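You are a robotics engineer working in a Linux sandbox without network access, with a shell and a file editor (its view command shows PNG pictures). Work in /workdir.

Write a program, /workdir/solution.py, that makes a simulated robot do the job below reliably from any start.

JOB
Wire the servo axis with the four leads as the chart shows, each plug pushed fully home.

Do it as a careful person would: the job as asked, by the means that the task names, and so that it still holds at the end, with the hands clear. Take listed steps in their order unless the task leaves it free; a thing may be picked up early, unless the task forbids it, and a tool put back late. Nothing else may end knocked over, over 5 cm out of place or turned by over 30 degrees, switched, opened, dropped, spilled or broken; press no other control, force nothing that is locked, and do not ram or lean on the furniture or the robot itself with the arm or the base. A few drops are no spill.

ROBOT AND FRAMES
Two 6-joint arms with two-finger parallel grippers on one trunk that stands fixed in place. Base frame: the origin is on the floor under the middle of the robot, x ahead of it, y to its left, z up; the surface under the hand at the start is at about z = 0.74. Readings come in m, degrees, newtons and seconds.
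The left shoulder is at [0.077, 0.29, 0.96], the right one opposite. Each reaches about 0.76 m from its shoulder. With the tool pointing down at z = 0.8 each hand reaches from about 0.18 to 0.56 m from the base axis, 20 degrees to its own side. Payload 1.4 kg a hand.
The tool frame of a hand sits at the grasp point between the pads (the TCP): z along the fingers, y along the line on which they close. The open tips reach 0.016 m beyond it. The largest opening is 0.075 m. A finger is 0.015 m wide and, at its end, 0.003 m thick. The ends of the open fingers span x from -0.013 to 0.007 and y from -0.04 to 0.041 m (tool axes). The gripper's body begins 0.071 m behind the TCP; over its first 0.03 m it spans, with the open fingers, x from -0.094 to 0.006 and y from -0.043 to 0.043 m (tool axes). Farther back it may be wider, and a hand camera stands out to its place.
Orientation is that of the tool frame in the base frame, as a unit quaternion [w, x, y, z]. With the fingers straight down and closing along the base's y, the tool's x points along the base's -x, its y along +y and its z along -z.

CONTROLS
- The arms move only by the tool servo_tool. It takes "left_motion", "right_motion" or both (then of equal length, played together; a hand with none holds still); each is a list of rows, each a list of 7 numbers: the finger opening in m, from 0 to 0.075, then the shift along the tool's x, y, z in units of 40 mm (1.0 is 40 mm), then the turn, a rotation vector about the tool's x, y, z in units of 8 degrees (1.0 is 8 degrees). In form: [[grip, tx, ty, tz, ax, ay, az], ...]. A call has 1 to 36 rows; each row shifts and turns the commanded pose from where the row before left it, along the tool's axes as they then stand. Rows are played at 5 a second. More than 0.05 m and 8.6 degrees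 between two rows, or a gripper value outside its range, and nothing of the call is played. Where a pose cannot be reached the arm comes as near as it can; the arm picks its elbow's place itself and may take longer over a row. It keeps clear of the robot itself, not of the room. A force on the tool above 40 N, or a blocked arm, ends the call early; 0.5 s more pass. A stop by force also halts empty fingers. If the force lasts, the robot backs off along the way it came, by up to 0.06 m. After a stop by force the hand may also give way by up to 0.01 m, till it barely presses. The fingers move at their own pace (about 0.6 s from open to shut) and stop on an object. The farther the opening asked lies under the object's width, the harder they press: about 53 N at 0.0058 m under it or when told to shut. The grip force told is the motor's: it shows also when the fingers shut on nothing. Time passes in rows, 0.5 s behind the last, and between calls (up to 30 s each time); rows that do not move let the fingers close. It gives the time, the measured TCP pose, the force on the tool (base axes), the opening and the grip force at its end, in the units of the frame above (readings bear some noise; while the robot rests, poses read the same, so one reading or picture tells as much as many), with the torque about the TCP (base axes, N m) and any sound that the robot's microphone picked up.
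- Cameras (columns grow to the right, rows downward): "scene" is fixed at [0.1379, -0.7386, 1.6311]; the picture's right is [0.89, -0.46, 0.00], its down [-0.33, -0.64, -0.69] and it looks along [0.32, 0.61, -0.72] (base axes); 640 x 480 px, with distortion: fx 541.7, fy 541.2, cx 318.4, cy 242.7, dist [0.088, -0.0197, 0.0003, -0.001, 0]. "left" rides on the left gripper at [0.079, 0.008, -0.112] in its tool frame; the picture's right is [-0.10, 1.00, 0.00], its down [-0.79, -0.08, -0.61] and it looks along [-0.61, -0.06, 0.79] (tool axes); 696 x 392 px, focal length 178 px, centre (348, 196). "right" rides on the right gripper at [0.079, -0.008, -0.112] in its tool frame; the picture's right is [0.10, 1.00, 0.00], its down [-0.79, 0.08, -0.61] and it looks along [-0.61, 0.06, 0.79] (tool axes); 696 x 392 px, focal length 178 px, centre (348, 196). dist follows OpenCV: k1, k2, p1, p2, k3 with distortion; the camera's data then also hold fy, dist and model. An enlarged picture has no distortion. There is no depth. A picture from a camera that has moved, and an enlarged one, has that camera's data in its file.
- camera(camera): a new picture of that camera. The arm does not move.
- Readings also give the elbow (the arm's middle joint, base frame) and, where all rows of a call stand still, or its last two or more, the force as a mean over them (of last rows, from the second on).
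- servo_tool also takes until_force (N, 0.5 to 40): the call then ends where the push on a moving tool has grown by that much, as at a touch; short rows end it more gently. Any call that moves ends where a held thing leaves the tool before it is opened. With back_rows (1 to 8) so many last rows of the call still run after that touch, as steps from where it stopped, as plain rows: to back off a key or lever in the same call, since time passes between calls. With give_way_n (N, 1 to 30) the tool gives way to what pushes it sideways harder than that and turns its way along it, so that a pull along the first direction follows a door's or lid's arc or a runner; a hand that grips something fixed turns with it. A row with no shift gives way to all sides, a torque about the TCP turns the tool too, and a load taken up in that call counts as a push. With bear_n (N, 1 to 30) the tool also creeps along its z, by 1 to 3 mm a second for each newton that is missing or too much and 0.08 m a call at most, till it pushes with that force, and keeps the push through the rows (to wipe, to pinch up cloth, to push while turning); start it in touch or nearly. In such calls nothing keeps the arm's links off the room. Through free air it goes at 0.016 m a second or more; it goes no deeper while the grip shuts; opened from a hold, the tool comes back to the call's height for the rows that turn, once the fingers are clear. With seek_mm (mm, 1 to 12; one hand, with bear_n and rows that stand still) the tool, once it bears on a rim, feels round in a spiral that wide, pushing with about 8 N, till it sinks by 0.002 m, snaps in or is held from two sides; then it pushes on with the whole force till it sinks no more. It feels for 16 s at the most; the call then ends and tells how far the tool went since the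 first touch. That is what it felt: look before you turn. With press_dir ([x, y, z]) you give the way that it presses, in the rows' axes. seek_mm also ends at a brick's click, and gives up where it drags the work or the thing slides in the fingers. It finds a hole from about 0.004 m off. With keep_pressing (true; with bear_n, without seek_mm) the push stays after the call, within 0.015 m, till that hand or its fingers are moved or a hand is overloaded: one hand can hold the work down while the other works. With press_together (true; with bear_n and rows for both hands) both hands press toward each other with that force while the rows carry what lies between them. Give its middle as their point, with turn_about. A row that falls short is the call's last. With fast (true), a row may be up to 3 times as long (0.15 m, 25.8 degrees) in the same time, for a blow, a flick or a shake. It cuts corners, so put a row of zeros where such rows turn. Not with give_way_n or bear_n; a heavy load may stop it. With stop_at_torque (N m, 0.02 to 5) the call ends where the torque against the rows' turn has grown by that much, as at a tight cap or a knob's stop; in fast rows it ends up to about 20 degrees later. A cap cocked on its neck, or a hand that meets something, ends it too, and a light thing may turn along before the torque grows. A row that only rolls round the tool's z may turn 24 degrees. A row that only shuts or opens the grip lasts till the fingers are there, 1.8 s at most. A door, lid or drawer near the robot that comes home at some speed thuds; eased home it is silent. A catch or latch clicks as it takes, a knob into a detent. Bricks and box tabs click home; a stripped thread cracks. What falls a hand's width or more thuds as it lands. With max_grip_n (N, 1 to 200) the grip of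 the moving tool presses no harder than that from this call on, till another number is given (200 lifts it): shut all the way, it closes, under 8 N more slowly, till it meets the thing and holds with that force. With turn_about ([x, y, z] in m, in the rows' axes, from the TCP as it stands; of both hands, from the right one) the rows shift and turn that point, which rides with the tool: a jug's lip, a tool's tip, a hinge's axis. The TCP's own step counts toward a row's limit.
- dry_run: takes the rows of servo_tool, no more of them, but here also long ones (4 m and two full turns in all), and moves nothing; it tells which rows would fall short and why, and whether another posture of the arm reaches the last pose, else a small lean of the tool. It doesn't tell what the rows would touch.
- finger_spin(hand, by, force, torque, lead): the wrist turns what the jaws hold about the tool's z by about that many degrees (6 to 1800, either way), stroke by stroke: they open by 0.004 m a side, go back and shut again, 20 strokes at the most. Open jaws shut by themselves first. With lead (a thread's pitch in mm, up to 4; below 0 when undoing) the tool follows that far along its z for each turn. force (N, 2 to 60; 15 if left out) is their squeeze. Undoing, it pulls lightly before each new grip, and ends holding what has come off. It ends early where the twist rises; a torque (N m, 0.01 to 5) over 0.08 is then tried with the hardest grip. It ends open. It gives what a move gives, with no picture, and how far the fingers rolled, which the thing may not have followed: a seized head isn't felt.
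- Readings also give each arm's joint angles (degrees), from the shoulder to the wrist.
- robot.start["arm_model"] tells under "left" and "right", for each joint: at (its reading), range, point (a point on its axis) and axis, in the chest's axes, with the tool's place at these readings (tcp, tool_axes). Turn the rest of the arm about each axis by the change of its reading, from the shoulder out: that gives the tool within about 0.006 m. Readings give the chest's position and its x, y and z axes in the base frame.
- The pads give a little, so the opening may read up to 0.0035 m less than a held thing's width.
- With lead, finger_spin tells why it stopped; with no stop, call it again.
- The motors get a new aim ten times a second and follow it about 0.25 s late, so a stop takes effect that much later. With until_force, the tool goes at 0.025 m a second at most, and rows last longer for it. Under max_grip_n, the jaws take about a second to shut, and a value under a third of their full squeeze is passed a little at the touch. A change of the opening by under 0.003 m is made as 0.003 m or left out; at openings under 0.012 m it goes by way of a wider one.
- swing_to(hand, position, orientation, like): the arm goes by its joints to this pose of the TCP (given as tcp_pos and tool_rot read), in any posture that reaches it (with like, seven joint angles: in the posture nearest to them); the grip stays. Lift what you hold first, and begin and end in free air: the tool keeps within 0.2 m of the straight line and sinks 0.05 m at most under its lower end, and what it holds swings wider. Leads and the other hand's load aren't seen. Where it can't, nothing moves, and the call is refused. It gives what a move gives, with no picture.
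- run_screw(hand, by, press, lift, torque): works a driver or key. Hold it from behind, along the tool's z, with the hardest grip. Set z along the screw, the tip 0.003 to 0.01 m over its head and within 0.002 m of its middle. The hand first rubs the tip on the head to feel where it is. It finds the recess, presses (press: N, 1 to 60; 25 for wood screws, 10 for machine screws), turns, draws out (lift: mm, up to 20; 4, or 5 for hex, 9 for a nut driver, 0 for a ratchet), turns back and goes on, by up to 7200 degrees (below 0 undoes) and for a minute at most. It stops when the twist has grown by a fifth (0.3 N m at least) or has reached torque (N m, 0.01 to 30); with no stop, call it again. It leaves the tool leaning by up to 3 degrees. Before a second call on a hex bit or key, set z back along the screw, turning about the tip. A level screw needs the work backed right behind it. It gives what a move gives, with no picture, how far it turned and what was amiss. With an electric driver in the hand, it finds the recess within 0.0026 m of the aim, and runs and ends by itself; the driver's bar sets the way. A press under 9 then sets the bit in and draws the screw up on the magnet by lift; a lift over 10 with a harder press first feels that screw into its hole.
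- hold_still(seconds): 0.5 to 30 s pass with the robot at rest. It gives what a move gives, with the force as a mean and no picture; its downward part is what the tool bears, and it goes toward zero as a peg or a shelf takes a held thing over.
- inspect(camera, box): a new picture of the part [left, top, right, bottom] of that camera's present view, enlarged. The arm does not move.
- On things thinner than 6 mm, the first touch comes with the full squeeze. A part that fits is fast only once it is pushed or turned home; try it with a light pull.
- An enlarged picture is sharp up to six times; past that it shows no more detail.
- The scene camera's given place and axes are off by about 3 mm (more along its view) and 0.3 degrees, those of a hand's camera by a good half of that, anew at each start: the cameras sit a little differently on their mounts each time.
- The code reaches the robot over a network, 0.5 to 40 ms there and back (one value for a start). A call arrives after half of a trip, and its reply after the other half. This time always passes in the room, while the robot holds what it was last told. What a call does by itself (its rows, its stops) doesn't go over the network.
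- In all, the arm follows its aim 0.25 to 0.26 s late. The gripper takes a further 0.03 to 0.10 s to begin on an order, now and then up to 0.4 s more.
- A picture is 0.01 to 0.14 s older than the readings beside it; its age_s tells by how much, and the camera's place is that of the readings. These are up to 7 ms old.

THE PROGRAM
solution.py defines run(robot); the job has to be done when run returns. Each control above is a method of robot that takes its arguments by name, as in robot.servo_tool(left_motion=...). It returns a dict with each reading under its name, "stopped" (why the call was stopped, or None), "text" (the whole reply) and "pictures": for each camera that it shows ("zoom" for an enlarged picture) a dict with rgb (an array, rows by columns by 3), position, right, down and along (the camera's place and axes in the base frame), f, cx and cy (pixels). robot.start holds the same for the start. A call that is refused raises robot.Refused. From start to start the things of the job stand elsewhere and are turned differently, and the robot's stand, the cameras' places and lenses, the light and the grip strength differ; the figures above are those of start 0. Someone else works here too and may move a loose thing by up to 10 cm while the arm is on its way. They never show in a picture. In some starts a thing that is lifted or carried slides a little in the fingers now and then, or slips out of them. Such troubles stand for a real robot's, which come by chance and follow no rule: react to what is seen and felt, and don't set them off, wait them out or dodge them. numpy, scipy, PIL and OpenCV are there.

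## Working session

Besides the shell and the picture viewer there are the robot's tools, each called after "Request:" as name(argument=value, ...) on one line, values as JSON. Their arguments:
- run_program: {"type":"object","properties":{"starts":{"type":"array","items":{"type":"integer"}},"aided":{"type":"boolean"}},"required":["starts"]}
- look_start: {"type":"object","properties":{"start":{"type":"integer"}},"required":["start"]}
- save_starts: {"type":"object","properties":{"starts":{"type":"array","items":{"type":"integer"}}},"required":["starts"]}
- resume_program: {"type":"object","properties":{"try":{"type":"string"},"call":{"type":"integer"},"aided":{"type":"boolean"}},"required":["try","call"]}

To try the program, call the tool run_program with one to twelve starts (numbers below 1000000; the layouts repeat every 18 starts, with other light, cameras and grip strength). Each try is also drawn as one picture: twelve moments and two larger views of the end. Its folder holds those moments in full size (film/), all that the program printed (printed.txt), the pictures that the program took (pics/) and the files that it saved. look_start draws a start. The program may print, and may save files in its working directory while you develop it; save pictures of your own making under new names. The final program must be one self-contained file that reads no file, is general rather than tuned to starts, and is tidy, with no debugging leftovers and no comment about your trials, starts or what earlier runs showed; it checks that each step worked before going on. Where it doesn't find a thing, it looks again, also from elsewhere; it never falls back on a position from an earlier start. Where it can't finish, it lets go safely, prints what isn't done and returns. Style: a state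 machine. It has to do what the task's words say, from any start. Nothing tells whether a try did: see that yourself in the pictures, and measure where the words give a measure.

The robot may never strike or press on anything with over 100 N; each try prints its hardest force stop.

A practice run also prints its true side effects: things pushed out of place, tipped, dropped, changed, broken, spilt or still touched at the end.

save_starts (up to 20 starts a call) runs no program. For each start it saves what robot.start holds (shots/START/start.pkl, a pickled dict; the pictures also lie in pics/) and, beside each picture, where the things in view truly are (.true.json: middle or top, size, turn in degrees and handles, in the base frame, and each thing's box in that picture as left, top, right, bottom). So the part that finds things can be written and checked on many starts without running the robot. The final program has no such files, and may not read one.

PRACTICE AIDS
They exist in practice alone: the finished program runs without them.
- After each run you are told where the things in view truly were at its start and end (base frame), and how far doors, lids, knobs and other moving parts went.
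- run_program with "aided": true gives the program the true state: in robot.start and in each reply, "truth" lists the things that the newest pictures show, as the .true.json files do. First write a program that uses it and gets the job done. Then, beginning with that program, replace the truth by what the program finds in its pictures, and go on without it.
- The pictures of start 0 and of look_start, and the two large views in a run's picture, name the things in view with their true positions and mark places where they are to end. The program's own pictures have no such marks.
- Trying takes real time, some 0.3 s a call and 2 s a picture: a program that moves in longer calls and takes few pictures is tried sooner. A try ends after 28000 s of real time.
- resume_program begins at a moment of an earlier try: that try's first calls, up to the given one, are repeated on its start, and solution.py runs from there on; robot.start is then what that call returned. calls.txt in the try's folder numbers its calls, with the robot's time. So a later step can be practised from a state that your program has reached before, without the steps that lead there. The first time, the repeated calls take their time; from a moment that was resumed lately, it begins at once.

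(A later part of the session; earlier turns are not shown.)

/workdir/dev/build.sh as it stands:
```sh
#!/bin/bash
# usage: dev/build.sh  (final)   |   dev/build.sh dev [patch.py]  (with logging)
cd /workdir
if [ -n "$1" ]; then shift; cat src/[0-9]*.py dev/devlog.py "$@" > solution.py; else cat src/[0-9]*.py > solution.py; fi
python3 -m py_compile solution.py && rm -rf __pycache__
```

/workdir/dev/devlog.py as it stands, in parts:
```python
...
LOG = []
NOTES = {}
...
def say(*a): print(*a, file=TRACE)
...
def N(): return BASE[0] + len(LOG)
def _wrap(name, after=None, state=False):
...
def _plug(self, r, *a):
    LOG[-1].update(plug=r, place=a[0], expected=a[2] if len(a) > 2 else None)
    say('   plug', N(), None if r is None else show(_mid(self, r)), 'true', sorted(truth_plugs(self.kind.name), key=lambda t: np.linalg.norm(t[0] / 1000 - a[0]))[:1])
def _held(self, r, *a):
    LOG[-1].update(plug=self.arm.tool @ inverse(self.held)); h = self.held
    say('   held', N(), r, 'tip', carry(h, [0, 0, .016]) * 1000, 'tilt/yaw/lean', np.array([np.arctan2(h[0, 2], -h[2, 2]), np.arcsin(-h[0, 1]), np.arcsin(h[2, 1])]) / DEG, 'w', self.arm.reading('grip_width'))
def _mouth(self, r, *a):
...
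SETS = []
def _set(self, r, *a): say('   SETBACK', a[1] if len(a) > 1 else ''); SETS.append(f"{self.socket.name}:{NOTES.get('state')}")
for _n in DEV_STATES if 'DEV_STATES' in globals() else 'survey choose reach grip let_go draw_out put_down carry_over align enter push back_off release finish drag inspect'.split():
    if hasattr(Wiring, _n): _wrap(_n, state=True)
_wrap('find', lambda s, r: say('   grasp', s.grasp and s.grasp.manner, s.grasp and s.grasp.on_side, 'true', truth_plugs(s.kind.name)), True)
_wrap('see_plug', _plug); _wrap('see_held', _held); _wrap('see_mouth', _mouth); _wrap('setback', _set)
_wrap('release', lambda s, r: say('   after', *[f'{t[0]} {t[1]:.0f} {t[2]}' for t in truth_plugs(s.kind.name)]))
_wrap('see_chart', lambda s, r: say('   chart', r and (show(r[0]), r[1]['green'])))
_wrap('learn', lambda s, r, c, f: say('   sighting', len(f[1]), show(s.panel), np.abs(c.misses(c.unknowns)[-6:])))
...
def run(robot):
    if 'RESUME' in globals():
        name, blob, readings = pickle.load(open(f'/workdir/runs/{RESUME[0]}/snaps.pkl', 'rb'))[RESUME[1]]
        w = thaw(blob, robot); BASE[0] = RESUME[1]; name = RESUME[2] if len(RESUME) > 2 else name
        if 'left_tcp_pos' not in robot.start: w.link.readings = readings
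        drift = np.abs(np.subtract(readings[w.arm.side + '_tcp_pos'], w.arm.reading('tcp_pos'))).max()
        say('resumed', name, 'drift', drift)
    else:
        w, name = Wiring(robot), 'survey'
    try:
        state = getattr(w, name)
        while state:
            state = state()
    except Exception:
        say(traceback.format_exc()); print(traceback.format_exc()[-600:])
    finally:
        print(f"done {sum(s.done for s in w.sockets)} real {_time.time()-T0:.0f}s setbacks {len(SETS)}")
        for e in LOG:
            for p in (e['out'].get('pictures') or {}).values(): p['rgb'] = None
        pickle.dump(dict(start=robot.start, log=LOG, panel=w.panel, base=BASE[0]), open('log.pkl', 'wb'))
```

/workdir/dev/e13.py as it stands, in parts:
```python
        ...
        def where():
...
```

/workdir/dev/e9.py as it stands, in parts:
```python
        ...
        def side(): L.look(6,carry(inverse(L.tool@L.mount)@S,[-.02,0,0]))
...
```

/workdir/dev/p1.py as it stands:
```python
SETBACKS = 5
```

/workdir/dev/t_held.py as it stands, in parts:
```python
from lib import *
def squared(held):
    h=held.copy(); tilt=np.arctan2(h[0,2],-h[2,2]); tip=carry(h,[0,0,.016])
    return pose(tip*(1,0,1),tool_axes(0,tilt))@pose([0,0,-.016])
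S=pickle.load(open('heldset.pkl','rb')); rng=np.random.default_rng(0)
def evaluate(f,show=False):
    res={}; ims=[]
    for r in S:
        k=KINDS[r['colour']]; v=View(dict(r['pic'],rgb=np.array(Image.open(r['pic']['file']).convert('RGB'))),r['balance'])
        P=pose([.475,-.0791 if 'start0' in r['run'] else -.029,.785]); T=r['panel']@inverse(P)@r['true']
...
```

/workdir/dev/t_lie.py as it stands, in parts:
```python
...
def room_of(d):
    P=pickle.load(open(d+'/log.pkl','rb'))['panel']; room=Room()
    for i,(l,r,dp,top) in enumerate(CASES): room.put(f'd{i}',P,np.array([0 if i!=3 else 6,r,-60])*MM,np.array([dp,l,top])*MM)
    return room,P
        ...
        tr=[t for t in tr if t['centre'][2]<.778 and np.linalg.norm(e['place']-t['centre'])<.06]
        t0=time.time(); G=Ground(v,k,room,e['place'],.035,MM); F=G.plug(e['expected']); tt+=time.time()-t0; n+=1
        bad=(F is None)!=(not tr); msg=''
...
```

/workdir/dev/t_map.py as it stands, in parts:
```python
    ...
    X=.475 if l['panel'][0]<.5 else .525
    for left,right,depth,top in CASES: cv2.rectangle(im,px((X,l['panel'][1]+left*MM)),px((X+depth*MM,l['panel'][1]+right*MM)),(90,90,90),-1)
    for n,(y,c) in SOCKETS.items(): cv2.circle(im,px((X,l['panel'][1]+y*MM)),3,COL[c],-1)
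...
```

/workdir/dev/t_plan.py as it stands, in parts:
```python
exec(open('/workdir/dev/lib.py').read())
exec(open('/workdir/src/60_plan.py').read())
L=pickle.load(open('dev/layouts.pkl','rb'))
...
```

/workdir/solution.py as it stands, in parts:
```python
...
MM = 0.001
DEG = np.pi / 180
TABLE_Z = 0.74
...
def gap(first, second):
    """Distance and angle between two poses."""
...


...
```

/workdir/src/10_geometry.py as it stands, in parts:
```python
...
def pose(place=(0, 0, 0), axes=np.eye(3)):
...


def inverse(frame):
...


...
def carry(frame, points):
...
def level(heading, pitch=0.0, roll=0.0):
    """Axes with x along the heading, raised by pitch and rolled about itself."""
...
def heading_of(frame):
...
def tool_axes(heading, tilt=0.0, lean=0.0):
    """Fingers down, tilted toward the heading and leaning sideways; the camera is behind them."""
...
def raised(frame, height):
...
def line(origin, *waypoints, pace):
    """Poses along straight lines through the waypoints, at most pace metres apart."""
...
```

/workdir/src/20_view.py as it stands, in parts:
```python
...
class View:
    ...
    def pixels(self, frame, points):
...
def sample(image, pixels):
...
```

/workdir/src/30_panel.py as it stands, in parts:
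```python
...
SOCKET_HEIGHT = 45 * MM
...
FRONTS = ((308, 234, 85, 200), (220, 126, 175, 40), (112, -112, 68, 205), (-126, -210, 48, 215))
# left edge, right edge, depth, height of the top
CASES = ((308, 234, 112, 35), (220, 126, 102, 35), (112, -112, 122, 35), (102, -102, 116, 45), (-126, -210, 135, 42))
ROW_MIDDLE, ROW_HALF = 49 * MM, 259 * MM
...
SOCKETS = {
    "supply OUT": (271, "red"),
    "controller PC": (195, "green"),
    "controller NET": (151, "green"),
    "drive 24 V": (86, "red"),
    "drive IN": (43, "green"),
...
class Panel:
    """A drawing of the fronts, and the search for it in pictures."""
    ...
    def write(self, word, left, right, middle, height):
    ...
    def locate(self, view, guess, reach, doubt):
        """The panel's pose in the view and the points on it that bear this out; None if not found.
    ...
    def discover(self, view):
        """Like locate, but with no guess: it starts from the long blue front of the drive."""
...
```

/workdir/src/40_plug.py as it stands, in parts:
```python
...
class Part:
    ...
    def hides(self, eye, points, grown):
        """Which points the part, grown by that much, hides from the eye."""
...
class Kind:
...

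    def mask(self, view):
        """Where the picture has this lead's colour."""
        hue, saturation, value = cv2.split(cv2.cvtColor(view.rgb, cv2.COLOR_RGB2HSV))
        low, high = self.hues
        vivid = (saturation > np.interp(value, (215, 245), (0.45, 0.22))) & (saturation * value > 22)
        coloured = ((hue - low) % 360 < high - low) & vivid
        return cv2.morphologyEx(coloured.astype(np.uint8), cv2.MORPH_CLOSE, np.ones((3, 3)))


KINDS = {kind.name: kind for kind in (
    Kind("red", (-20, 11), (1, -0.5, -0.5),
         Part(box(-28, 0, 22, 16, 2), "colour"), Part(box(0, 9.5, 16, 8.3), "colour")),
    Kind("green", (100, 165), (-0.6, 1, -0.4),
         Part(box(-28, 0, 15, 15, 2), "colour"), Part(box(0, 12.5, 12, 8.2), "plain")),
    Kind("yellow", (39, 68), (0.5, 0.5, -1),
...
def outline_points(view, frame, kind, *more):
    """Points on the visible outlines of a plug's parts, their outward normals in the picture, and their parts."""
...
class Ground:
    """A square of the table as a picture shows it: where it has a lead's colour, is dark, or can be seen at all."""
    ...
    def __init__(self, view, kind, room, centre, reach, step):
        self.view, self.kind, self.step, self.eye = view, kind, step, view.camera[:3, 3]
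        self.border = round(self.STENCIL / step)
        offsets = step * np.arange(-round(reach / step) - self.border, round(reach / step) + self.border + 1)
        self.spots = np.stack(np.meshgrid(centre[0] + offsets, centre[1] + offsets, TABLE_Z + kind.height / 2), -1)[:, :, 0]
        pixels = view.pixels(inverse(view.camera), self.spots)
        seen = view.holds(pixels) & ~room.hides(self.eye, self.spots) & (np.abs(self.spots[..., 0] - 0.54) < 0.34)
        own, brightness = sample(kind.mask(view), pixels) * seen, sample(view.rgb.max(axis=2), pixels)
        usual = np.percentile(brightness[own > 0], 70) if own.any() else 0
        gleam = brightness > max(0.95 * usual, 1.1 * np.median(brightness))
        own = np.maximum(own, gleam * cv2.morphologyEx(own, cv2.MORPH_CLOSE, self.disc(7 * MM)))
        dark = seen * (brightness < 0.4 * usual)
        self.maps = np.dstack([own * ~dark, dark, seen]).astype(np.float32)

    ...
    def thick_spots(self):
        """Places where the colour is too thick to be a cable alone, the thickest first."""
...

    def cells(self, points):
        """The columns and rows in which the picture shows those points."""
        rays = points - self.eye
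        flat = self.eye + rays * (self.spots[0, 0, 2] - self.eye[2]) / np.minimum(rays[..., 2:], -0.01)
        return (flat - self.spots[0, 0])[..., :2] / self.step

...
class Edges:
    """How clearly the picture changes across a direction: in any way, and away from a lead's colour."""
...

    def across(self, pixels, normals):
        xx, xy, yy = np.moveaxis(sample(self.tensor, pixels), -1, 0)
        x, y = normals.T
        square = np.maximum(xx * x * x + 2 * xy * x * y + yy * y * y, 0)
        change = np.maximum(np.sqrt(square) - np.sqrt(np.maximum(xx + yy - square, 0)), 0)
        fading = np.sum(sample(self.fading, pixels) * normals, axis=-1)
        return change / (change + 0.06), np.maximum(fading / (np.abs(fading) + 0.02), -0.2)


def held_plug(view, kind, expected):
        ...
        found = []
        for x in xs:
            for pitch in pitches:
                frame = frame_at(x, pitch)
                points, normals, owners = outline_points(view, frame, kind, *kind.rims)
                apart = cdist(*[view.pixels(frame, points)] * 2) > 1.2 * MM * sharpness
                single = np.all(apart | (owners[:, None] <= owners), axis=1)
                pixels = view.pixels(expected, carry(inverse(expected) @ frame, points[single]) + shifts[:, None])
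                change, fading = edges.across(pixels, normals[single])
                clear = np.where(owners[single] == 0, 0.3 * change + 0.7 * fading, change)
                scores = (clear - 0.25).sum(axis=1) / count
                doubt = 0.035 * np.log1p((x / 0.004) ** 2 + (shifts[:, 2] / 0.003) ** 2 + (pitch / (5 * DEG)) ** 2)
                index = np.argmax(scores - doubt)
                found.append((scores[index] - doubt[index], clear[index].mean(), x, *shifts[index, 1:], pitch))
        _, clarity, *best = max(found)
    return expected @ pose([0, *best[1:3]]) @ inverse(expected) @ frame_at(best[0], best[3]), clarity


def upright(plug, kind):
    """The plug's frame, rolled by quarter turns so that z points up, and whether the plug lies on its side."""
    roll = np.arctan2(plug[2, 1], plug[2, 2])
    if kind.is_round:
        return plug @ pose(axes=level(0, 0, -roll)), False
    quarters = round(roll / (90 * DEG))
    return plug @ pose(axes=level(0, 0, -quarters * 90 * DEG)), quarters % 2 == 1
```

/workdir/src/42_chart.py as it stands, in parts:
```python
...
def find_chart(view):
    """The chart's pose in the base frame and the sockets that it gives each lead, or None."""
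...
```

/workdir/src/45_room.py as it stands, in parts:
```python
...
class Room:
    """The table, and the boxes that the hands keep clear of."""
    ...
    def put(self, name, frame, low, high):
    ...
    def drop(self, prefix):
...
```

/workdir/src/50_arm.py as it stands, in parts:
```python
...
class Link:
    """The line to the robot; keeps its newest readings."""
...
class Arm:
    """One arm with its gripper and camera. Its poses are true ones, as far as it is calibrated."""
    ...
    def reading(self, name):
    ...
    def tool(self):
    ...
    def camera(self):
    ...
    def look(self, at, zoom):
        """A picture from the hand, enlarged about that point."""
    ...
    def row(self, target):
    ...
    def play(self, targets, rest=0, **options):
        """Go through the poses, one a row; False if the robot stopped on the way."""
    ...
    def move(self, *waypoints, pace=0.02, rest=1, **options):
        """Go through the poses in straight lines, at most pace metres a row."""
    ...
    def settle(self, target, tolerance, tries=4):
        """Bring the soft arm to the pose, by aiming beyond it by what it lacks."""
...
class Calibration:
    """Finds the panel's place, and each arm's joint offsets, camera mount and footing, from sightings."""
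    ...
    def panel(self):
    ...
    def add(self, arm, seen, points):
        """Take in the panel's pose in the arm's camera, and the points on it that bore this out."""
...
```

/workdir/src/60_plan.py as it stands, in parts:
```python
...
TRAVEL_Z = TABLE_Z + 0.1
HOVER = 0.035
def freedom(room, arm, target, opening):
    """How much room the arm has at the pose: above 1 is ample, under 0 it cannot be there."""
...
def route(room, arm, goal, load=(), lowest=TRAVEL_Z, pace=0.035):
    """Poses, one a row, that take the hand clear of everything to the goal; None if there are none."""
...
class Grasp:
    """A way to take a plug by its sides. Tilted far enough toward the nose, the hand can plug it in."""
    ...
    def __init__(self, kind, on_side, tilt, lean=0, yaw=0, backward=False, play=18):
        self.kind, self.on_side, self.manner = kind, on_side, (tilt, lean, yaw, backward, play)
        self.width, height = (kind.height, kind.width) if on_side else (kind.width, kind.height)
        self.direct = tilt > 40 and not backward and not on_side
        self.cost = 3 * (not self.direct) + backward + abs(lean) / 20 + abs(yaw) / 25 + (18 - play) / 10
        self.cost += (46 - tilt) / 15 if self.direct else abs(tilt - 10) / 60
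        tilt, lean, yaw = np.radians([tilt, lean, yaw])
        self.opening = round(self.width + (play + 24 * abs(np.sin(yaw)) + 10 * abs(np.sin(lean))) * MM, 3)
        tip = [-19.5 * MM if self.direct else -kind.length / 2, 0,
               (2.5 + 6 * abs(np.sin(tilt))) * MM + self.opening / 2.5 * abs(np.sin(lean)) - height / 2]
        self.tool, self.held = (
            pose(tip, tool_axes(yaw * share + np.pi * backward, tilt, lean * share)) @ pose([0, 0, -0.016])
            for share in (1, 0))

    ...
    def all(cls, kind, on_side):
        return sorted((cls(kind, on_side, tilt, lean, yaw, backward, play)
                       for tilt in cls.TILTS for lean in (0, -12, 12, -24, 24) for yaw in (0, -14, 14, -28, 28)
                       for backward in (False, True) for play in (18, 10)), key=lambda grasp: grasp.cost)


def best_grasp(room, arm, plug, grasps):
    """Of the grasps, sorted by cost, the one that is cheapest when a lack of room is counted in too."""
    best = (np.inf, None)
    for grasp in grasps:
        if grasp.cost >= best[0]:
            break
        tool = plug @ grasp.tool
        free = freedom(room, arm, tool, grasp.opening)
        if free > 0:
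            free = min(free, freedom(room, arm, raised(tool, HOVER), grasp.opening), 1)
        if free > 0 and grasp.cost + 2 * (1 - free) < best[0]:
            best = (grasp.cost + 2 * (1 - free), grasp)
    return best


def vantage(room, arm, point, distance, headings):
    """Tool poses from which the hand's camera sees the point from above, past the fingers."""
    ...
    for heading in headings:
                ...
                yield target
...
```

```bash
cd /workdir; cp src/70_job.py dev/old_70_job.py; python3 - <<'EOF'
s=open('src/40_plug.py').read()
s=s.replace("(215, 245), (0.45, 0.22))","(215, 245), (0.34, 0.22))")
s=s.replace('''        self.spots = np.stack(np.meshgrid(centre[0] + offsets, centre[1] + offsets, TABLE_Z + kind.height / 2), -1)[:, :, 0]
''','''        height = max(centre[2], TABLE_Z + kind.height / 2)
        self.spots = np.stack(np.meshgrid(centre[0] + offsets, centre[1] + offsets, height), -1)[:, :, 0]
''')
s=s.replace('''    def cells(self, points):''','''    def cable_spots(self):
        """Level frames along the thin, clear stretches of the colour."""
        own = self.maps[..., 0] > 0
        depth = cv2.distanceTransform(own.astype(np.uint8), cv2.DIST_L2, 5)
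        ridge = self.spots[own & (depth >= cv2.dilate(depth, np.ones((3, 3))))]
        coloured, frames = self.spots[own], []
        for spot in ridge:
            if all(np.linalg.norm(spot - frame[:3, 3]) > 8 * MM for frame in frames):
                near = coloured[np.linalg.norm(coloured - spot, axis=1) < 12 * MM, :2] - spot[:2]
                squares, axes = np.linalg.eigh(near.T @ near / len(near))
                if squares[0] < (2.2 * MM) ** 2 and squares[1] > (5.5 * MM) ** 2:
                    frames.append(pose(spot, level(np.arctan2(axes[1, 1], axes[0, 1]))))
        return frames

    def cells(self, points):''')
s=s.replace('''    def across(self, pixels, normals):
''','''    def across(self, pixels, normals, coloured):
        """How clear an edge lies at each point of an outline; from -0.2 to 1."""
''')
s=s.replace('''        return change / (change + 0.06), np.maximum(fading / (np.abs(fading) + 0.02), -0.2)
''','''        change, fading = change / (change + 0.06), np.maximum(fading / (np.abs(fading) + 0.02), -0.2)
        return np.where(coloured, 0.3 * change + 0.7 * fading, change)
''')
s=s.replace('''                change, fading = edges.across(pixels, normals[single])
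                clear = np.where(owners[single] == 0, 0.3 * change + 0.7 * fading, change)
''','''                clear = edges.across(pixels, normals[single], owners[single] == 0)
''')
s=s.replace('''def upright(plug, kind):''','''def proud_by(view, kind, home):
    """How far a plug stands out of the socket that has that pose in the view, and how clearly it shows."""
    edges = Edges(view, kind.tint, 0.3 * MM * view.f / home[2, 3])
    points, normals, owners = outline_points(view, home, kind)
    points, normals, owners = (values[owners != 1] for values in (points, normals, owners))
    shifts = np.stack(np.meshgrid(np.arange(-12, 1.1, 0.25), np.arange(-1, 1.1, 0.25), 0), -1).reshape(-1, 3) * MM
    clear = edges.across(view.pixels(home, points + shifts[:, None]), normals, owners == 0).mean(axis=1)
    return -shifts[clear.argmax(), 0], clear.max()


def upright(plug, kind):''')
s=s.replace('''    def mask(self, view):''','''    def covers(self, plug, place):
        """Whether the place lies on a plug with that pose, as seen from above."""
        x, y, _ = carry(inverse(upright(plug, self)[0]), place)
        return -self.length - 8 * MM < x < self.nose + 5 * MM and abs(y) < self.width / 2 + 3 * MM

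    def mask(self, view):''')
open('src/40_plug.py','w').write(s)

s=open('src/60_plan.py').read()
s=s.replace("for lean in (0, -12, 12, -24, 24)","for lean in (0, -12, 12)")
s=s.replace('''        if free > 0 and grasp.cost + 2 * (1 - free) < best[0]:
            best = (grasp.cost + 2 * (1 - free), grasp)
    return best
''','''        blind = room.hides((raised(tool, HOVER) @ arm.mount)[:3, 3], carry(plug, [-grasp.kind.length, 0, 0]))
        if free > 0 and grasp.cost + 2 * (1 - free) + blind < best[0]:
            best = (grasp.cost + 2 * (1 - free) + blind, grasp)
    return best[1]
''')
a=s.index('def vantage(')
s=s[:a]+'''def vantage(room, arm, point, distance, heading, tilts):
    """Tool poses, from about that heading, in which the hand's camera sees the point past the fingers."""
    sight = arm.mount @ pose(distance * np.array([0, -np.sin(22 * DEG), np.cos(22 * DEG)]))
    for swing in np.radians([0, -25, 25, -50, 50, -80, 80]):
        for tilt in np.radians(tilts):
            axes = tool_axes(heading + swing, tilt)
            target = pose(point - axes @ sight[:3, 3], axes)
            if freedom(room, arm, target, arm.span) > 0.5 and not room.hides((target @ arm.mount)[:3, 3], point):
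                yield target
                break
'''
s=s.replace('''        self.tool, self.held = (''','''        self.parting = round(self.width + 9 * MM, 3)
        self.tool, self.held = (''')
s=s.replace('''def best_grasp(''','''def squared(held):
    """The tool's pose in a held plug's frame, as the flat pads make it: centred and without yaw or lean."""
    tip, across = carry(held, [0, 0, 0.016]), np.sign(held[1, 1])
    along = held[:3, 2] * (1, 0, 1) / np.hypot(held[0, 2], held[2, 2])
    return pose(tip * (1, 0, 1), np.c_[np.cross([0, across, 0], along), [0, across, 0], along]) @ pose([0, 0, -0.016])


def best_grasp(''')
open('src/60_plan.py','w').write(s)
EOF
cat > src/70_job.py <<'EOF'


# ---------------------------------------------------------------- the job

# where the hand looks at the panel from to calibrate itself: place (from the row's middle, toward
# the arm's own side), heading, tilt and lean, and the place along the row that it looks at
SIGHTINGS = (((-0.12, 0.22, 0.11), -45, 35, 0, 0.08), ((-0.06, 0.26, 0.12), 0, 10, 0, 0.17),
             ((-0.14, 0.10, 0.17), 0, 18, -20, 0.06), ((-0.09, 0.10, 0.08), 0, 45, 22, 0.08),
             ((-0.10, 0.04, 0.10), 28, 25, 0, 0.09), ((-0.06, -0.06, 0.07), 0, 45, 0, -0.05))
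STANDOFF = 0.025
RUN_UP = 0.015
TOUCH = 6
PECKS = 10
PUSHES = (14, 17, 20, 23, 26)
SETBACKS = 14


class Socket:
    """A socket that the chart wants a plug in; its twin takes the lead's other end."""

    def __init__(self, name, kind, arm):
        self.name, self.kind, self.arm, self.twin = name, kind, arm, None
        self.offset = pose([0, SOCKETS[name][0] * MM, 0])
        self.done = self.checked = False
        self.setbacks = self.tows = 0


class Wiring:
    """The state machine. Each state is a method that returns the next one."""

    def __init__(self, robot):
        self.link = Link(robot)
        self.arms = [Arm(self.link, side) for side in ("left", "right")]
        self.arm = self.arms[0]
        self.room, self.drawing = Room(), Panel()
        self.panel, self.sockets, self.socket = None, [], None
        self.plug = self.grasp = self.held = self.mouth = self.anchor = None
        self.towing, self.laid, self.misfits = False, False, 0
        self.clutter, self.failed_grasps = [], []

    def run(self):
        state = self.survey
        while state:
            state = state()

    # ---- moving and bookkeeping

    @property
    def kind(self):
        return self.socket.kind

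    @property
    def home(self):
        return self.panel @ self.socket.offset

    @property
    def row_end(self):
        return ROW_MIDDLE + self.arm.sign * ROW_HALF

    @property
    def load(self):
        return () if self.held is None else carry(inverse(self.held), self.kind.corners)

    def on_panel(self, plug):
        """Where the plug's middle is in the panel's frame."""
        return carry(inverse(self.panel) @ plug, self.kind.middle)

    def go(self, goal, **options):
        poses = route(self.room, self.arm, goal, self.load, **options)
        return poses is not None and self.arm.play(poses, rest=1)

    def look_down(self, point, distance, heading, tilts=(0, 15, 30, 45)):
        return any(self.go(target) for target in vantage(self.room, self.arm, point, distance, heading, tilts))

    def come_down(self, target):
        """Lower the hand from above the pose into it."""
        arm = self.arm
        bias = arm.aim @ inverse(arm.tool)
        return (arm.move(bias @ raised(target, 0.022), bias @ target, pace=0.01)
                and arm.settle(target, 1.5 * MM, tries=3))

    def park(self):
        self.arm.opening = 0.04
        return any(self.go(pose([0.31, self.arm.sign * 0.46, height], tool_axes(self.arm.sign * 45 * DEG, 15 * DEG)))
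                   for height in (0.94, 0.92, 0.96))

    def use(self, arm):
        if arm is not self.arm:
            self.park()
            self.arm = arm

    def setback(self, state, why):
        """Count a failed step against the socket and go on with that state, or give the socket up."""
        print(f"{self.socket.name}: {why}.")
        self.socket.setbacks += 1
        if self.socket.setbacks < SETBACKS or state in (self.let_go, self.back_off):
            return state
        return self.choose if self.held is None else self.put_down

    # ---- looking

    def see_panel(self, at, zoom, reach):
        view = self.arm.look(at, zoom)
        return view, self.drawing.locate(view, inverse(view.camera) @ self.panel, reach, 4)

    def see_plug(self, place, expected=None):
        """The pose of the plug that lies at about that place, from a close look; None if there is none."""
        view = self.arm.look(place, np.clip(24 * np.linalg.norm(place - self.arm.camera[:3, 3]), 2.5, 6))
        return Ground(view, self.kind, self.room, place, 0.03, MM).plug(expected)

    def see_held(self):
        """Measure how the plug sits between the fingers; False if it is no longer there."""
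        arm = self.arm
        if abs(arm.reading("grip_width") - self.grasp.width) > 4 * MM:
            return False
        view = arm.look(carry(arm.tool @ inverse(self.held), self.kind.middle), 6)
        seen, clarity = held_plug(view, self.kind, inverse(squared(self.held) @ arm.mount))
        if clarity > 0.38:
            self.held = inverse(arm.mount @ seen)
        return True

    def see_mouth(self, reach):
        """Measure the socket from the hand; gives where the held plug's tip is in the socket's frame, or None."""
        view, found = self.see_panel(carry(self.arm.tool @ inverse(self.held), [0.01, 0, 0]), 3, reach)
        if not found:
            return None
        self.mouth = view.camera @ found[0] @ self.socket.offset
        return carry(inverse(self.mouth) @ self.arm.tool @ inverse(self.held), [self.kind.nose, 0, 0])

    def see_seat(self):
        """How far the plug stands out of its socket, infinite if it is gone; None if the socket was not seen."""
        verdict = None
        for heading, distance in ((0, 0.2), (20, 0.2), (-20, 0.22)):
            if self.look_down(self.home[:3, 3], distance, heading * DEG, (30, 40)):
                view, found = self.see_panel(self.home[:3, 3], 3.5, 12)
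                if found:
                    self.mouth = view.camera @ found[0] @ self.socket.offset
                    proud, clarity = proud_by(view, self.kind, found[0] @ self.socket.offset)
                    if clarity > 0.38:
                        return proud
                    verdict = np.inf
        return verdict

    # ---- states: getting to know the bench

    def survey(self):
        """Find the devices and the chart, and calibrate each arm against the panel."""
        self.room.put("unseen devices", np.eye(4), (0.42, -0.8, 0.7), (1, 0.8, TABLE_Z + 0.11))
        self.room.put("unseen chart", np.eye(4), (0.58, -0.5, 0.7), (1, 0.5, TABLE_Z + 0.29))
        for self.arm in self.arms:
            self.park()
        calibration, chart = Calibration(self.arms), None
        for arm in self.arms:
            self.use(arm)
            if not self.calibrate(calibration):
                print("Not done: the devices were not found.")
                return self.finish
            chart = chart or self.see_chart()
        if chart is None:
            print("Not done: the chart could not be read.")
            return self.finish
        self.room.drop("unseen")
        self.room.put("chart", chart[0], (-0.02, -0.23, -0.02), (0.2, 0.23, 0.32))
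        self.list_sockets(chart[1])
        return self.choose

    def calibrate(self, calibration):
        arm, found = self.arm, None
        for y, height, heading in ((-0.04, 0.93, 0), (0.08, 0.96, -10), (0.2, 0.96, -25), (0.3, 0.98, -40)):
            if self.go(pose([0.35, arm.sign * y, height], tool_axes(arm.sign * heading * DEG, 45 * DEG))):
                view = arm.look(carry(arm.camera, [0, -0.4, 1]), 1.8)
                if found := self.drawing.discover(view):
                    break
        if not found:
            return False
        table = np.stack(np.meshgrid(np.linspace(-0.1, -0.02, 20), np.linspace(-0.1, 0.2, 20), -SOCKET_HEIGHT), -1)
        grey = np.median(sample(view.rgb, view.pixels(found[0], table[:, :, 0])), axis=(0, 1))
        arm.balance = grey.mean() / grey
        self.learn(calibration, found)
        for place, heading, tilt, lean, along in SIGHTINGS:
            target = self.panel @ pose(np.multiply(place, (1, arm.sign, 1)) + (0, ROW_MIDDLE, 0),
                                       tool_axes(*np.radians([arm.sign * heading, tilt, arm.sign * lean])))
            if freedom(self.room, arm, target, arm.span) > 0 and self.go(target):
                _, found = self.see_panel(carry(self.panel, [0, ROW_MIDDLE + arm.sign * along, 0]), 2, 25)
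                if found:
                    self.learn(calibration, found)
        return True

    def learn(self, calibration, found):
        calibration.add(self.arm, *found)
        self.panel = calibration.panel
        self.room.drop("unseen devices")
        for index, (left, right, front, back, top) in enumerate(CASES):
            self.room.put(f"device {index}", self.panel, np.array([front, right, -60]) * MM,
                          np.array([back, left, top]) * MM)

    def see_chart(self):
        arm = self.arm
        for y, heading in ((0.02, 0), (0.14, -15), (-0.08, 10)):
            if self.go(self.panel @ pose([-0.08, ROW_MIDDLE + arm.sign * y, 0.24],
                                         tool_axes(arm.sign * heading * DEG, 62 * DEG))):
                if chart := find_chart(arm.look(carry(self.panel, [0.26, ROW_MIDDLE, 0.1]), 2.5)):
                    return chart
        return None

    def list_sockets(self, wiring):
        """Give each lead to the arm on its side. Leads, and the two ends of each, go from the row's middle outward."""
        def outward(name):
            return abs(SOCKETS[name][0] * MM - ROW_MIDDLE)

        for colour in sorted(wiring, key=lambda colour: max(map(outward, wiring[colour]))):
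            names = sorted(wiring[colour], key=outward)
            arm = self.arms[0 if SOCKETS[names[1]][0] * MM > ROW_MIDDLE else 1]
            inner, outer = (Socket(name, KINDS[colour], arm) for name in names)
            inner.twin, outer.twin = outer, inner
            self.sockets += [inner, outer]

    def choose(self):
        """Take up the next socket. An arm fills all of its sockets, then looks at each of them once more."""
        waiting = [socket for socket in self.sockets if not socket.checked and socket.setbacks < SETBACKS]
        if not waiting:
            return self.finish
        socket = min(waiting, key=lambda socket: (socket.arm is not self.arm, socket.done))
        self.use(socket.arm)
        self.socket, self.plug, self.laid, self.misfits, self.failed_grasps = socket, None, False, 0, []
        return self.check if socket.done else self.find

    # ---- states: fetching a plug

    def lookouts(self):
        """Places where the free plugs may lie, likeliest first, each with a heading to look from."""
        sign, end, y = self.arm.sign, self.row_end, self.socket.twin.offset[1, 3]
        beside = [(0.03, end + sign * 0.1, 70), (-0.09, end + sign * 0.14, 20), (0.17, end + sign * 0.1, 10)]
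        before = [(-0.1, y + sign * 0.24, 0), (-0.08, y, 0)]
        places = before + beside if self.socket.twin.done else beside + before
        if self.laid:
            places.insert(0, (*self.on_panel(self.plug)[:2], 0))
        places += [(0.02, end + sign * 0.3, 60), (-0.17, end, 60), (-0.1, y - sign * 0.2, -30), (0.25, end + sign * 0.2, 30)]
        return [(carry(self.panel, [x, y, -SOCKET_HEIGHT]), sign * heading * DEG) for x, y, heading in places]

    def search(self):
        """The lead's free plugs, from as many lookouts as it takes."""
        arm, plugs, self.clutter = self.arm, [], []
        arm.opening = 0.0
        for point, heading in self.lookouts():
            if not self.look_down(point, 0.3, heading):
                continue
            view = arm.look(point, 1.15)
            spots = {kind: Ground(view, kind, self.room, point, 0.25, 2 * MM).thick_spots() for kind in KINDS.values()}
            self.clutter += [place for places in spots.values() for place in places]
            for place in spots[self.kind][:8]:
                if not any(self.kind.covers(plug, place) for plug in plugs):
                    plug = self.see_plug(place)
                    if plug is not None and not any(self.kind.covers(other, carry(plug, self.kind.middle)) for other in plugs):
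                        plugs.append(plug)
                if len(plugs) == (1 if self.socket.twin.done or self.laid else 2):
                    return plugs
        return plugs

    def find(self):
        """Choose a plug of the lead, and a way to take it.

        The far plug goes in first, so that the lead trails outward and does not cross itself. Before that the
        near one is towed to the front, or it would be dragged against the end of the row.
        """
        plugs = sorted(self.search(), key=lambda plug: self.on_panel(plug)[0])
        errands = [(plug, False) for plug in plugs[::-1]]
        if plugs and not self.socket.twin.done and not self.laid and self.socket.tows < 3:
            errands.insert(0 if self.on_panel(plugs[0])[0] > -0.05 else 1, (plugs[0], True))
        self.plug = None
        for self.plug, self.towing in errands:
            self.grasp = self.plan_grasp() if len(self.failed_grasps) < 3 else None
            if self.grasp:
                return self.reach
        return self.setback(self.drag, "no plug to take hold of")

    def plan_grasp(self):
        frame, on_side = upright(self.plug, self.kind)
        for index, place in enumerate(self.clutter):
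            if not self.kind.covers(self.plug, place):
                self.room.put(f"loose {index}", pose(place), [-6 * MM] * 3, [6 * MM] * 3)
        grasps = [grasp for grasp in Grasp.all(self.kind, on_side) if grasp.manner not in self.failed_grasps]
        grasp = best_grasp(self.room, self.arm, frame, grasps)
        self.room.drop("loose")
        return grasp

    def missed(self, state, why):
        self.failed_grasps.append(self.grasp.manner)
        return self.setback(state, why)

    def reach(self):
        """Bring the open fingers round the plug, following it if it has been moved."""
        arm, kind = self.arm, self.kind
        for _ in range(4):
            arm.opening, frame = self.grasp.opening, upright(self.plug, kind)[0]
            hover, place = raised(frame @ self.grasp.tool, HOVER), carry(frame, kind.middle)
            blind = self.room.hides((hover @ arm.mount)[:3, 3], carry(frame, [-kind.length, 0, 0]))
            if not (self.look_down(place, 0.22, heading_of(frame)) if blind else self.hover(hover)):
                return self.missed(self.find, "no way to the plug")
            seen = self.see_plug(place, self.plug)
            if seen is None:
                self.laid = False
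                return self.missed(self.find, "the plug is not where it was")
            self.plug, (moved, on_side) = seen, upright(seen, kind)
            (distance, angle), target = gap(moved, frame), moved @ self.grasp.tool
            if (on_side != self.grasp.on_side or distance > 0.02 or angle > 20 * DEG
                    or freedom(self.room, arm, target, arm.opening) <= 0):
                self.grasp = self.plan_grasp()
                if self.grasp is None:
                    return self.setback(self.drag, "no room for the fingers")
            elif blind or (distance < 0.008 and angle < 10 * DEG):
                if (not blind or self.hover(raised(target, HOVER))) and self.come_down(target):
                    return self.grip
                return self.missed(self.let_go, "the fingers did not get down")
        return self.missed(self.find, "the plug's place stays unsure")

    def hover(self, goal):
        return self.go(goal, lowest=TRAVEL_Z if gap(self.arm.aim, goal)[0] > 0.025 else 0)

    def grip(self):
        """Close the fingers, lift the plug and see how it is held."""
        arm = self.arm
        if abs(arm.grip(0.0) - self.grasp.width) > 3.5 * MM:
            return self.missed(self.let_go, "the fingers did not close on the plug alone")
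        self.held, self.laid = self.grasp.held, False
        if not (arm.move(raised(arm.aim, HOVER), pace=0.012) and self.see_held()):
            return self.missed(self.let_go, "the plug did not come up")
        self.failed_grasps = []
        return self.put_down if self.towing else self.draw_out

    def let_go(self):
        """Open the fingers and take them up and away."""
        arm, self.held = self.arm, None
        arm.grip(self.grasp.opening)
        arm.move(raised(arm.aim, HOVER), pace=0.012)
        return self.find if self.socket.setbacks < SETBACKS else self.choose

    def draw_out(self):
        """Take the plug to the free table before the devices, round the end of their row."""
        arm, sign = self.arm, self.arm.sign
        plug = arm.tool @ inverse(self.held)
        x, y, _ = self.on_panel(plug)
        if x > -0.03 and sign * (y - self.row_end) > 0:
            y = self.row_end + sign * max(sign * (y - self.row_end), 0.06)
            goals = (self.panel @ pose([-0.06, y, 0.02], level(heading)) @ self.held
                     for heading in (heading_of(plug) / 2, heading_of(plug), 0))
            goal = next((goal for goal in goals if freedom(self.room, arm, goal, arm.span) > 0), None)
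            if goal is not None and not self.go(goal, pace=0.02, lowest=0):
                return self.setback(self.put_down, "the lead did not follow")
        return self.carry_over if self.can_plug() else self.put_down

    def resting_place(self):
        """Where in the panel's frame, and with what heading, the plug is best laid down."""
        sign, y = self.arm.sign, self.socket.offset[1, 3]
        if self.towing:
            return -0.15, self.row_end + sign * 0.17, sign * 90 * DEG
        if self.socket.twin.done:
            return -0.09, self.socket.twin.offset[1, 3] + sign * 0.15, sign * 30 * DEG
        return -0.08, y + sign * 0.12, sign * 15 * DEG

    def put_down(self):
        """Lay the plug flat on the free table, where it can be taken again from behind."""
        arm, kind = self.arm, self.kind
        if not self.see_held():
            return self.let_go
        again, best = Grasp(kind, False, 46), self.resting_place()
        choices = np.stack(np.meshgrid((0, -0.02, 0.02, 0.04), np.arange(-0.12, 0.13, 0.04), np.radians(np.arange(-120, 91, 30)),
                                       np.radians((55, -55) if self.grasp.on_side else (0, 15, -15))), -1).reshape(-1, 4)
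        for choice in sorted(choices, key=lambda choice: np.sum(np.abs(choice) / (0.02, 0.05, 40 * DEG, 10 * DEG))):
            x, y, heading = best + choice[:3] * (1, 1, arm.sign)
            flat = self.panel @ pose([x, y, kind.height / 2 - SOCKET_HEIGHT], level(heading))
            goal = flat @ pose(axes=level(0, 0, choice[3])) @ self.held
            corners = carry(goal, np.r_[self.load, [[0, side * self.grasp.opening / 2, 0.016] for side in (-1, 1)]])
            goal = raised(goal, TABLE_Z + 1.5 * MM - corners[:, 2].min())
            if (freedom(self.room, arm, goal, self.grasp.opening) > 0.3
                    and (self.towing or freedom(self.room, arm, flat @ again.tool, again.opening) > 0.8)):
                if self.go(raised(goal, 0.025), pace=0.025, lowest=TRAVEL_Z - 0.04):
                    arm.move(raised(arm.aim, goal[2, 3] - arm.tool[2, 3]), pace=0.008)
                    self.plug, self.laid = flat, not self.towing
                    self.socket.tows += self.towing
                    break
                if arm.reading("grip_width") < self.grasp.width / 2:
                    break
        return self.let_go

    def drag(self):
        """Pinch the cable near a plug that cannot be taken, and draw it out into the open."""
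        return self.find

    # ---- states: plugging in

    def can_plug(self):
        """Whether the hand, as it holds the plug, has room to push it home."""
        seated = self.home @ self.held
        return not self.grasp.on_side and all(
            freedom(self.room, self.arm, pose(-back * self.panel[:3, 0]) @ seated, self.grasp.parting) > 0
            for back in (0, STANDOFF))

    def carry_over(self):
        """Bring the plug before its socket."""
        goal = self.home @ pose([-self.kind.nose - STANDOFF, 0, 0]) @ self.held
        if not self.go(goal, pace=0.02, lowest=TRAVEL_Z - 0.02):
            return self.setback(self.put_down, "the plug did not get to the socket")
        return self.align

    def hand_for(self, tip):
        """The tool's pose that holds the plug straight with its tip at that place in the socket's frame."""
        return self.mouth @ pose(np.subtract(tip, [self.kind.nose, 0, 0])) @ self.held

    def pressing(self, forces):
        """Rows that press the plug, where it is, with these forces in the socket's axes."""
        forces = [self.mouth[:3, :3] @ (force if np.ndim(force) else [force, 0, 0]) for force in forces]
        return self.arm.pressing(self.anchor, forces, carry(self.anchor @ inverse(self.held), [0, 0, 0]))

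    def peck(self, anchor):
        """Run the plug up to the pose in one even move, lean on it lightly, and see where its tip is."""
        arm, axis = self.arm, self.mouth[:3, 0]
        rows = [arm.aim] if self.anchor is None else self.pressing([TOUCH / 2, 0])
        self.anchor = anchor
        start = pose(-RUN_UP * axis) @ anchor
        rows += line(rows[-1], start, pace=0.008) + line(start, anchor, pace=0.003)
        arm.play(rows + self.pressing(TOUCH * np.array([0, 0.25, 0.5, 0.75, 1, 1, 1])))
        return self.see_mouth(6)

    def align(self):
        """Look at the plug in the hand and at the socket before it."""
        if not self.see_held():
            return self.setback(self.let_go, "the plug has slipped out")
        if self.misfits >= 2 or self.socket.setbacks >= SETBACKS:
            self.misfits = 0
            return self.put_down
        if not self.can_plug():
            return self.setback(self.put_down, "the plug has slid in the fingers")
        if self.see_mouth(15) is None:
            return self.setback(self.put_down, "the socket cannot be made out")
        return self.enter

    def enter(self):
        """Touch the panel above the socket to learn its depth, then try for the mouth till the nose sinks in."""
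        self.anchor, aim = None, np.array([2 * MM, 0, 9 * MM])
        tip = self.peck(self.hand_for(aim))
        if tip is None or abs(tip[0]) > 6 * MM:
            return self.setback(self.back_off, "the panel is not where it was seen")
        sight = carry(self.held @ self.arm.mount, [0, 0, 0])
        self.held = pose(tip[0] * sight / sight[0]) @ self.held
        tip -= tip[0] * sight / sight[0]
        spots = np.stack(np.meshgrid(2, *[np.arange(-4, 4.1, 0.5)] * 2), -1).reshape(-1, 3) * MM
        odds = 1 / (1 + (spots[:, 1] / (0.8 * MM)) ** 2 + (spots[:, 2] / (1.3 * MM)) ** 2) ** 2
        for attempt in range(PECKS):
            step = (aim - tip) * (0, 1, 1) * (0.6 if attempt else 1) + spots[np.argmax(odds)] - aim
            aim = spots[np.argmax(odds)]
            tip = self.peck(pose(self.mouth[:3, :3] @ step) @ self.anchor)
            if tip is None:
                break
            if tip[0] > 1.3 * MM:
                self.anchor = self.hand_for(tip * (1, 0.5, 0.5))
                return self.push
            odds *= 1 - 0.8 * np.exp(-np.sum((spots - tip)[:, 1:] ** 2, axis=1) / (1.2 * MM) ** 2)
        return self.setback(self.back_off, "the nose did not go in")

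    def push(self):
        """Push harder and harder, wiggling the plug so that it does not bind, till it snaps home."""
        for force in PUSHES:
            ramp = list(np.arange(TOUCH + 3, force, 3.5))
            wiggle = [(force, 1.5 * np.cos(angle), 2.5 * np.sin(angle)) for angle in np.arange(12) * 60 * DEG]
            self.arm.play(self.pressing(ramp + [force] * 2 + wiggle + [force] + ramp[::-1] + [TOUCH] * 2))
            snapped = self.link.readings.get("heard")
            tip = self.see_mouth(8)
            if tip is None:
                break
            self.anchor = self.hand_for(tip * (1, 0.3, 0.3))
            if snapped:
                return self.release
        return self.setback(self.back_off, "the plug did not snap home")

    def back_off(self):
        """Draw the plug back from the panel for another try."""
        self.misfits += 1
        self.arm.play(self.pressing([TOUCH / 2, 0, -3, -6, -9, -9, -9, -6]))
        self.arm.move(self.hand_for([-STANDOFF, 0, 0]), pace=0.012)
        return self.align

    def release(self):
        """Open the fingers and draw them back and up."""
        arm, kind = self.arm, self.kind
        arm.play(self.pressing([TOUCH, 10, 12, 12, 12, 8, 4, 2, 1]))
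        arm.grip(self.grasp.parting)
        self.held = None
        arm.move(pose(-0.02 * self.panel[:3, 0]) @ raised(self.anchor, 0.05), pace=0.01)
        half = np.array([kind.width, kind.height]) / 2 + MM
        self.room.put(self.socket.name, self.home, (-kind.length - 0.01, *-half), (0, *half))
        self.socket.done = True
        for socket in self.sockets:
            socket.checked &= socket.arm is not arm
        return self.check

    def check(self):
        """Look whether the plug sits right against the panel."""
        proud = self.see_seat()
        if proud is None:
            return self.setback(self.check, "the socket cannot be made out")
        if proud < 2 * MM:
            self.socket.checked = True
            return self.choose
        self.room.drop(self.socket.name)
        self.socket.done = False
        if proud > self.kind.nose + 2 * MM:
            return self.setback(self.choose, "the plug has come out")
        self.plug = self.mouth @ pose([-proud, 0, 0])
        return self.setback(self.regrip, "the plug is not fully home")

    def regrip(self):
        """Take hold again of a plug that stands out of its socket."""
        arm, self.grasp, self.towing = self.arm, Grasp(self.kind, False, 46, play=10), False
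        arm.opening, target = self.grasp.opening, self.plug @ self.grasp.tool
        if (not (self.hover(raised(target, HOVER)) and self.come_down(target))
                or abs(arm.grip(0.0) - self.grasp.width) > 3.5 * MM):
            return self.setback(self.let_go, "the fingers did not close on the plug")
        self.held = self.grasp.held
        self.see_held()
        self.anchor = arm.tool
        return self.push

    def finish(self):
        """Take the hands away and say what is not done."""
        self.park()
        for socket in self.sockets:
            if not socket.checked:
                print(f"Not done: the {socket.kind.name} lead was not seen home in {socket.name}.")
        return None


def run(robot):
    Wiring(robot).run()
EOF
python3 - <<'EOF'
s=open('/workdir/src/30_panel.py').read()
s=s.replace('''# left edge, right edge, depth, height of the top
CASES = ((308, 234, 112, 35), (220, 126, 102, 35), (112, -112, 122, 35), (102, -102, 116, 45), (-126, -210, 135, 42))''','''# left edge, right edge, front, back, height of the top
CASES = ((308, 234, 0, 112, 35), (220, 126, 0, 102, 35), (112, -112, 0, 122, 35), (102, -102, 6, 116, 45),
         (-126, -210, 0, 135, 42))''')
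open('/workdir/src/30_panel.py','w').write(s)
s=open('/workdir/dev/t_lie.py').read()
s=s.replace("for i,(l,r,dp,top) in enumerate(CASES): room.put(f'd{i}',P,np.array([0 if i!=3 else 6,r,-60])","for i,(l,r,fr,dp,top) in enumerate(CASES): room.put(f'd{i}',P,np.array([fr,r,-60])").replace("e['place'],.035,MM","e['place'],.03,MM")
open('/workdir/dev/t_lie.py','w').write(s)
s=open('/workdir/dev/t_map.py').read().replace("left,right,depth,top in CASES","left,right,_,depth,top in CASES"); open('/workdir/dev/t_map.py','w').write(s)
s=open('/workdir/dev/devlog.py').read()
s=s.replace("expected=a[2] if len(a) > 2 else None","expected=a[1] if len(a) > 1 else None")
s=s.replace("finish drag inspect","finish drag check regrip")
s=s.replace("say('   grasp', s.grasp and s.grasp.manner, s.grasp and s.grasp.on_side,","say('   grasp', s.grasp and s.grasp.manner, s.grasp and s.grasp.on_side, 'tow' if s.towing else '',")
s=s.replace("_wrap('see_chart',","""_pb = proud_by
def proud_by(v, k, h):
    r = _pb(v, k, h); LOG[-1].update(plug=v.camera @ h @ pose([-r[0], 0, 0])); say('   proud', N(), round(r[0] * 1000, 2), round(float(r[1]), 2)); return r
_hp = held_plug
def held_plug(*a):
    r = _hp(*a); NOTES['clarity'] = round(float(r[1]), 2); return r
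_print = print
def print(*a):
    if not str(a[0]).startswith('Not done'): return
    _print(*a)
_wrap('see_chart',""")
s=s.replace("'w', self.arm.reading('grip_width'))","'w', self.arm.reading('grip_width'), NOTES.get('clarity'))")
s=s.replace("say(traceback.format_exc()); print(","say(traceback.format_exc()); _print(").replace('print(f"done {sum','_print(f"done {sum')
s=s.replace("setbacks {len(SETS)}","setbacks {len(SETS)} {' '.join(x.split(':')[1] for x in SETS)[:150]}")
open('/workdir/dev/devlog.py','w').write(s)
EOF
cd dev; python3 t_lie.py 020_start0 020_start10 | tail -8; cd ..; dev/build.sh dev dev/p1.py
```

```text
020_start0 539 red reach old False new False true 1 
020_start0 545 red reach old False new False true 1 
20_start10 636 green reach old True new False true 2 
20_start10 641 green reach old False new False true 2 
20_start10 646 green reach old False new False true 2 
20_start10 651 green reach old False new False true 2 
20_start10 656 green reach old False new False true 2 
140 16 time 0.5313748274530683 med [ 4.82 -0.74 -0.55  0.01  0.57  0.    2.05] mad [2.77 1.55 1.75 0.58 0.85 0.39 0.13] low scores [1.5  1.53 1.56 1.57 1.59 1.59 1.62 1.66]
```

Request:
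run_program(starts=[0,10], aided=true)

```text
start 0: the program crashed; ended at 0 s after 0 calls; force stops 0; side effects: none; picture: runs/024_start0/film.png
truly, at the start (base frame, m): red power lead middle [0.58, 0.233, 0.754]; green network lead middle [0.396, 0.279, 0.743]; green plug middle [0.375, 0.391, 0.747], turned -13.0 degrees; green plug middle [0.463, 0.371, 0.747], turned -13.0 degrees; yellow encoder lead middle [0.437, -0.272, 0.744]; yellow plug middle [0.4, -0.351, 0.747], turned 171.0 degrees; yellow plug middle [0.468, -0.384, 0.747], turned 171.0 degrees; orange motor lead middle [0.659, -0.407, 0.745]; orange plug middle [0.601, -0.471, 0.75], turned 143.0 degrees; orange plug middle [0.673, -0.525, 0.75], turned 143.0 degrees
truly, at the end (base frame, m): red power lead middle [0.58, 0.233, 0.754]; green network lead middle [0.396, 0.279, 0.743]; green plug middle [0.375, 0.391, 0.747], turned -13.0 degrees; green plug middle [0.463, 0.371, 0.747], turned -13.0 degrees; yellow encoder lead middle [0.437, -0.272, 0.744]; yellow plug middle [0.4, -0.351, 0.747], turned 171.0 degrees; yellow plug middle [0.468, -0.384, 0.747], turned 171.0 degrees; orange motor lead middle [0.659, -0.407, 0.745]; orange plug middle [0.601, -0.471, 0.75], turned 143.0 degrees; orange plug middle [0.673, -0.525, 0.75], turned 143.0 degrees
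done 0 real 0s setbacks 0 
Traceback (most recent call last):
  File "solution.py", line 1766, in run
    state = state()
  File "solution.py", line 1718, in g
    say(f"{name.upper()} {self.socket.name if self.socket else ''} call {N()} t={self.link.readings['time']:.0f} real={_time.time()-T0:.0f}")
    ~~~^^^^^^^^^^^^^^^^^^^^^^^^^^^^^^^^^^^^^^^^^^^^^^^^^^^^^^^^^^^^^^^^^^^^^^^^^^^^^^^^^^^^^^^^^^^^^^^^^^^^^^^^^^^^^^^^^^^^^^^^^^^^^^^^^^^^^^
  File "solution.py", line 1668, in say
    def say(*a): print(*a, file=TRACE)
                 ~~~~~^^^^^^^^^^^^^^^^
TypeError: print() got an unexpected keyword argument 'file'

During handling of the above exception, another exception occurred:

Traceback (most recent call last):
  File "solution.py", line 1768, in run
    say(traceback.format_exc()); _print(traceback.format_exc()[-600:])
    ~~~^^^^^^^^^^^^^^^^^^^^^^^^
  File "solution.py", line 1668, in say
    def say(*a): print(*a, file=TRACE)
                 ~~~~~^^^^^^^^^^^^^^^^
TypeError: print() got an unexpected keyword argument 'file'

start 10: the program crashed; ended at 0 s after 0 calls; force stops 0; side effects: none; picture: runs/024_start10/film.png
truly, at the start (base frame, m): red power lead middle [0.5, 0.399, 0.744]; red plug middle [0.512, 0.51, 0.748], turned -30.0 degrees; red plug middle [0.59, 0.465, 0.748], turned -30.0 degrees; green network lead middle [0.317, 0.257, 0.743]; green plug middle [0.292, 0.367, 0.747], turned -10.0 degrees; green plug middle [0.38, 0.351, 0.747], turned -10.0 degrees; yellow encoder lead middle [0.416, -0.233, 0.743]; yellow plug middle [0.393, -0.342, 0.747], turned -168.0 degrees; yellow plug middle [0.481, -0.324, 0.747], turned -168.0 degrees; orange motor lead middle [0.54, -0.354, 0.745]; orange plug middle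 [0.515, -0.467, 0.75], turned -166.0 degrees; orange plug middle [0.603, -0.445, 0.75], turned -166.0 degrees
truly, at the end (base frame, m): red power lead middle [0.5, 0.399, 0.744]; red plug middle [0.512, 0.51, 0.748], turned -30.0 degrees; red plug middle [0.59, 0.465, 0.748], turned -30.0 degrees; green network lead middle [0.317, 0.257, 0.743]; green plug middle [0.292, 0.367, 0.747], turned -10.0 degrees; green plug middle [0.38, 0.351, 0.747], turned -10.0 degrees; yellow encoder lead middle [0.416, -0.233, 0.743]; yellow plug middle [0.393, -0.342, 0.747], turned -168.0 degrees; yellow plug middle [0.481, -0.324, 0.747], turned -168.0 degrees; orange motor lead middle [0.54, -0.354, 0.745]; orange plug middle [0.515, -0.467, 0.75], turned -166.0 degrees; orange plug middle [0.603, -0.445, 0.75], turned -166.0 degrees
done 0 real 0s setbacks 0 
Traceback (most recent call last):
  File "solution.py", line 1766, in run
    state = state()
  File "solution.py", line 1718, in g
    say(f"{name.upper()} {self.socket.name if self.socket else ''} call {N()} t={self.link.readings['time']:.0f} real={_time.time()-T0:.0f}")
    ~~~^^^^^^^^^^^^^^^^^^^^^^^^^^^^^^^^^^^^^^^^^^^^^^^^^^^^^^^^^^^^^^^^^^^^^^^^^^^^^^^^^^^^^^^^^^^^^^^^^^^^^^^^^^^^^^^^^^^^^^^^^^^^^^^^^^^^^^
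  File "solution.py", line 1668, in say
    def say(*a): print(*a, file=TRACE)
                 ~~~~~^^^^^^^^^^^^^^^^
TypeError: print() got an unexpected keyword argument 'file'

During handling of the above exception, another exception occurred:

Traceback (most recent call last):
  File "solution.py", line 1768, in run
    say(traceback.format_exc()); _print(traceback.format_exc()[-600:])
    ~~~^^^^^^^^^^^^^^^^^^^^^^^^
  File "solution.py", line 1668, in say
    def say(*a): print(*a, file=TRACE)
                 ~~~~~^^^^^^^^^^^^^^^^
TypeError: print() got an unexpected keyword argument 'file'
```

```bash
cd /workdir; sed -i 's/^def say(\*a): print(\*a, file=TRACE)/import builtins\ndef say(*a): builtins.print(*a, file=TRACE)/' dev/devlog.py; dev/build.sh dev dev/p1.py
```

```text
(no output)
```

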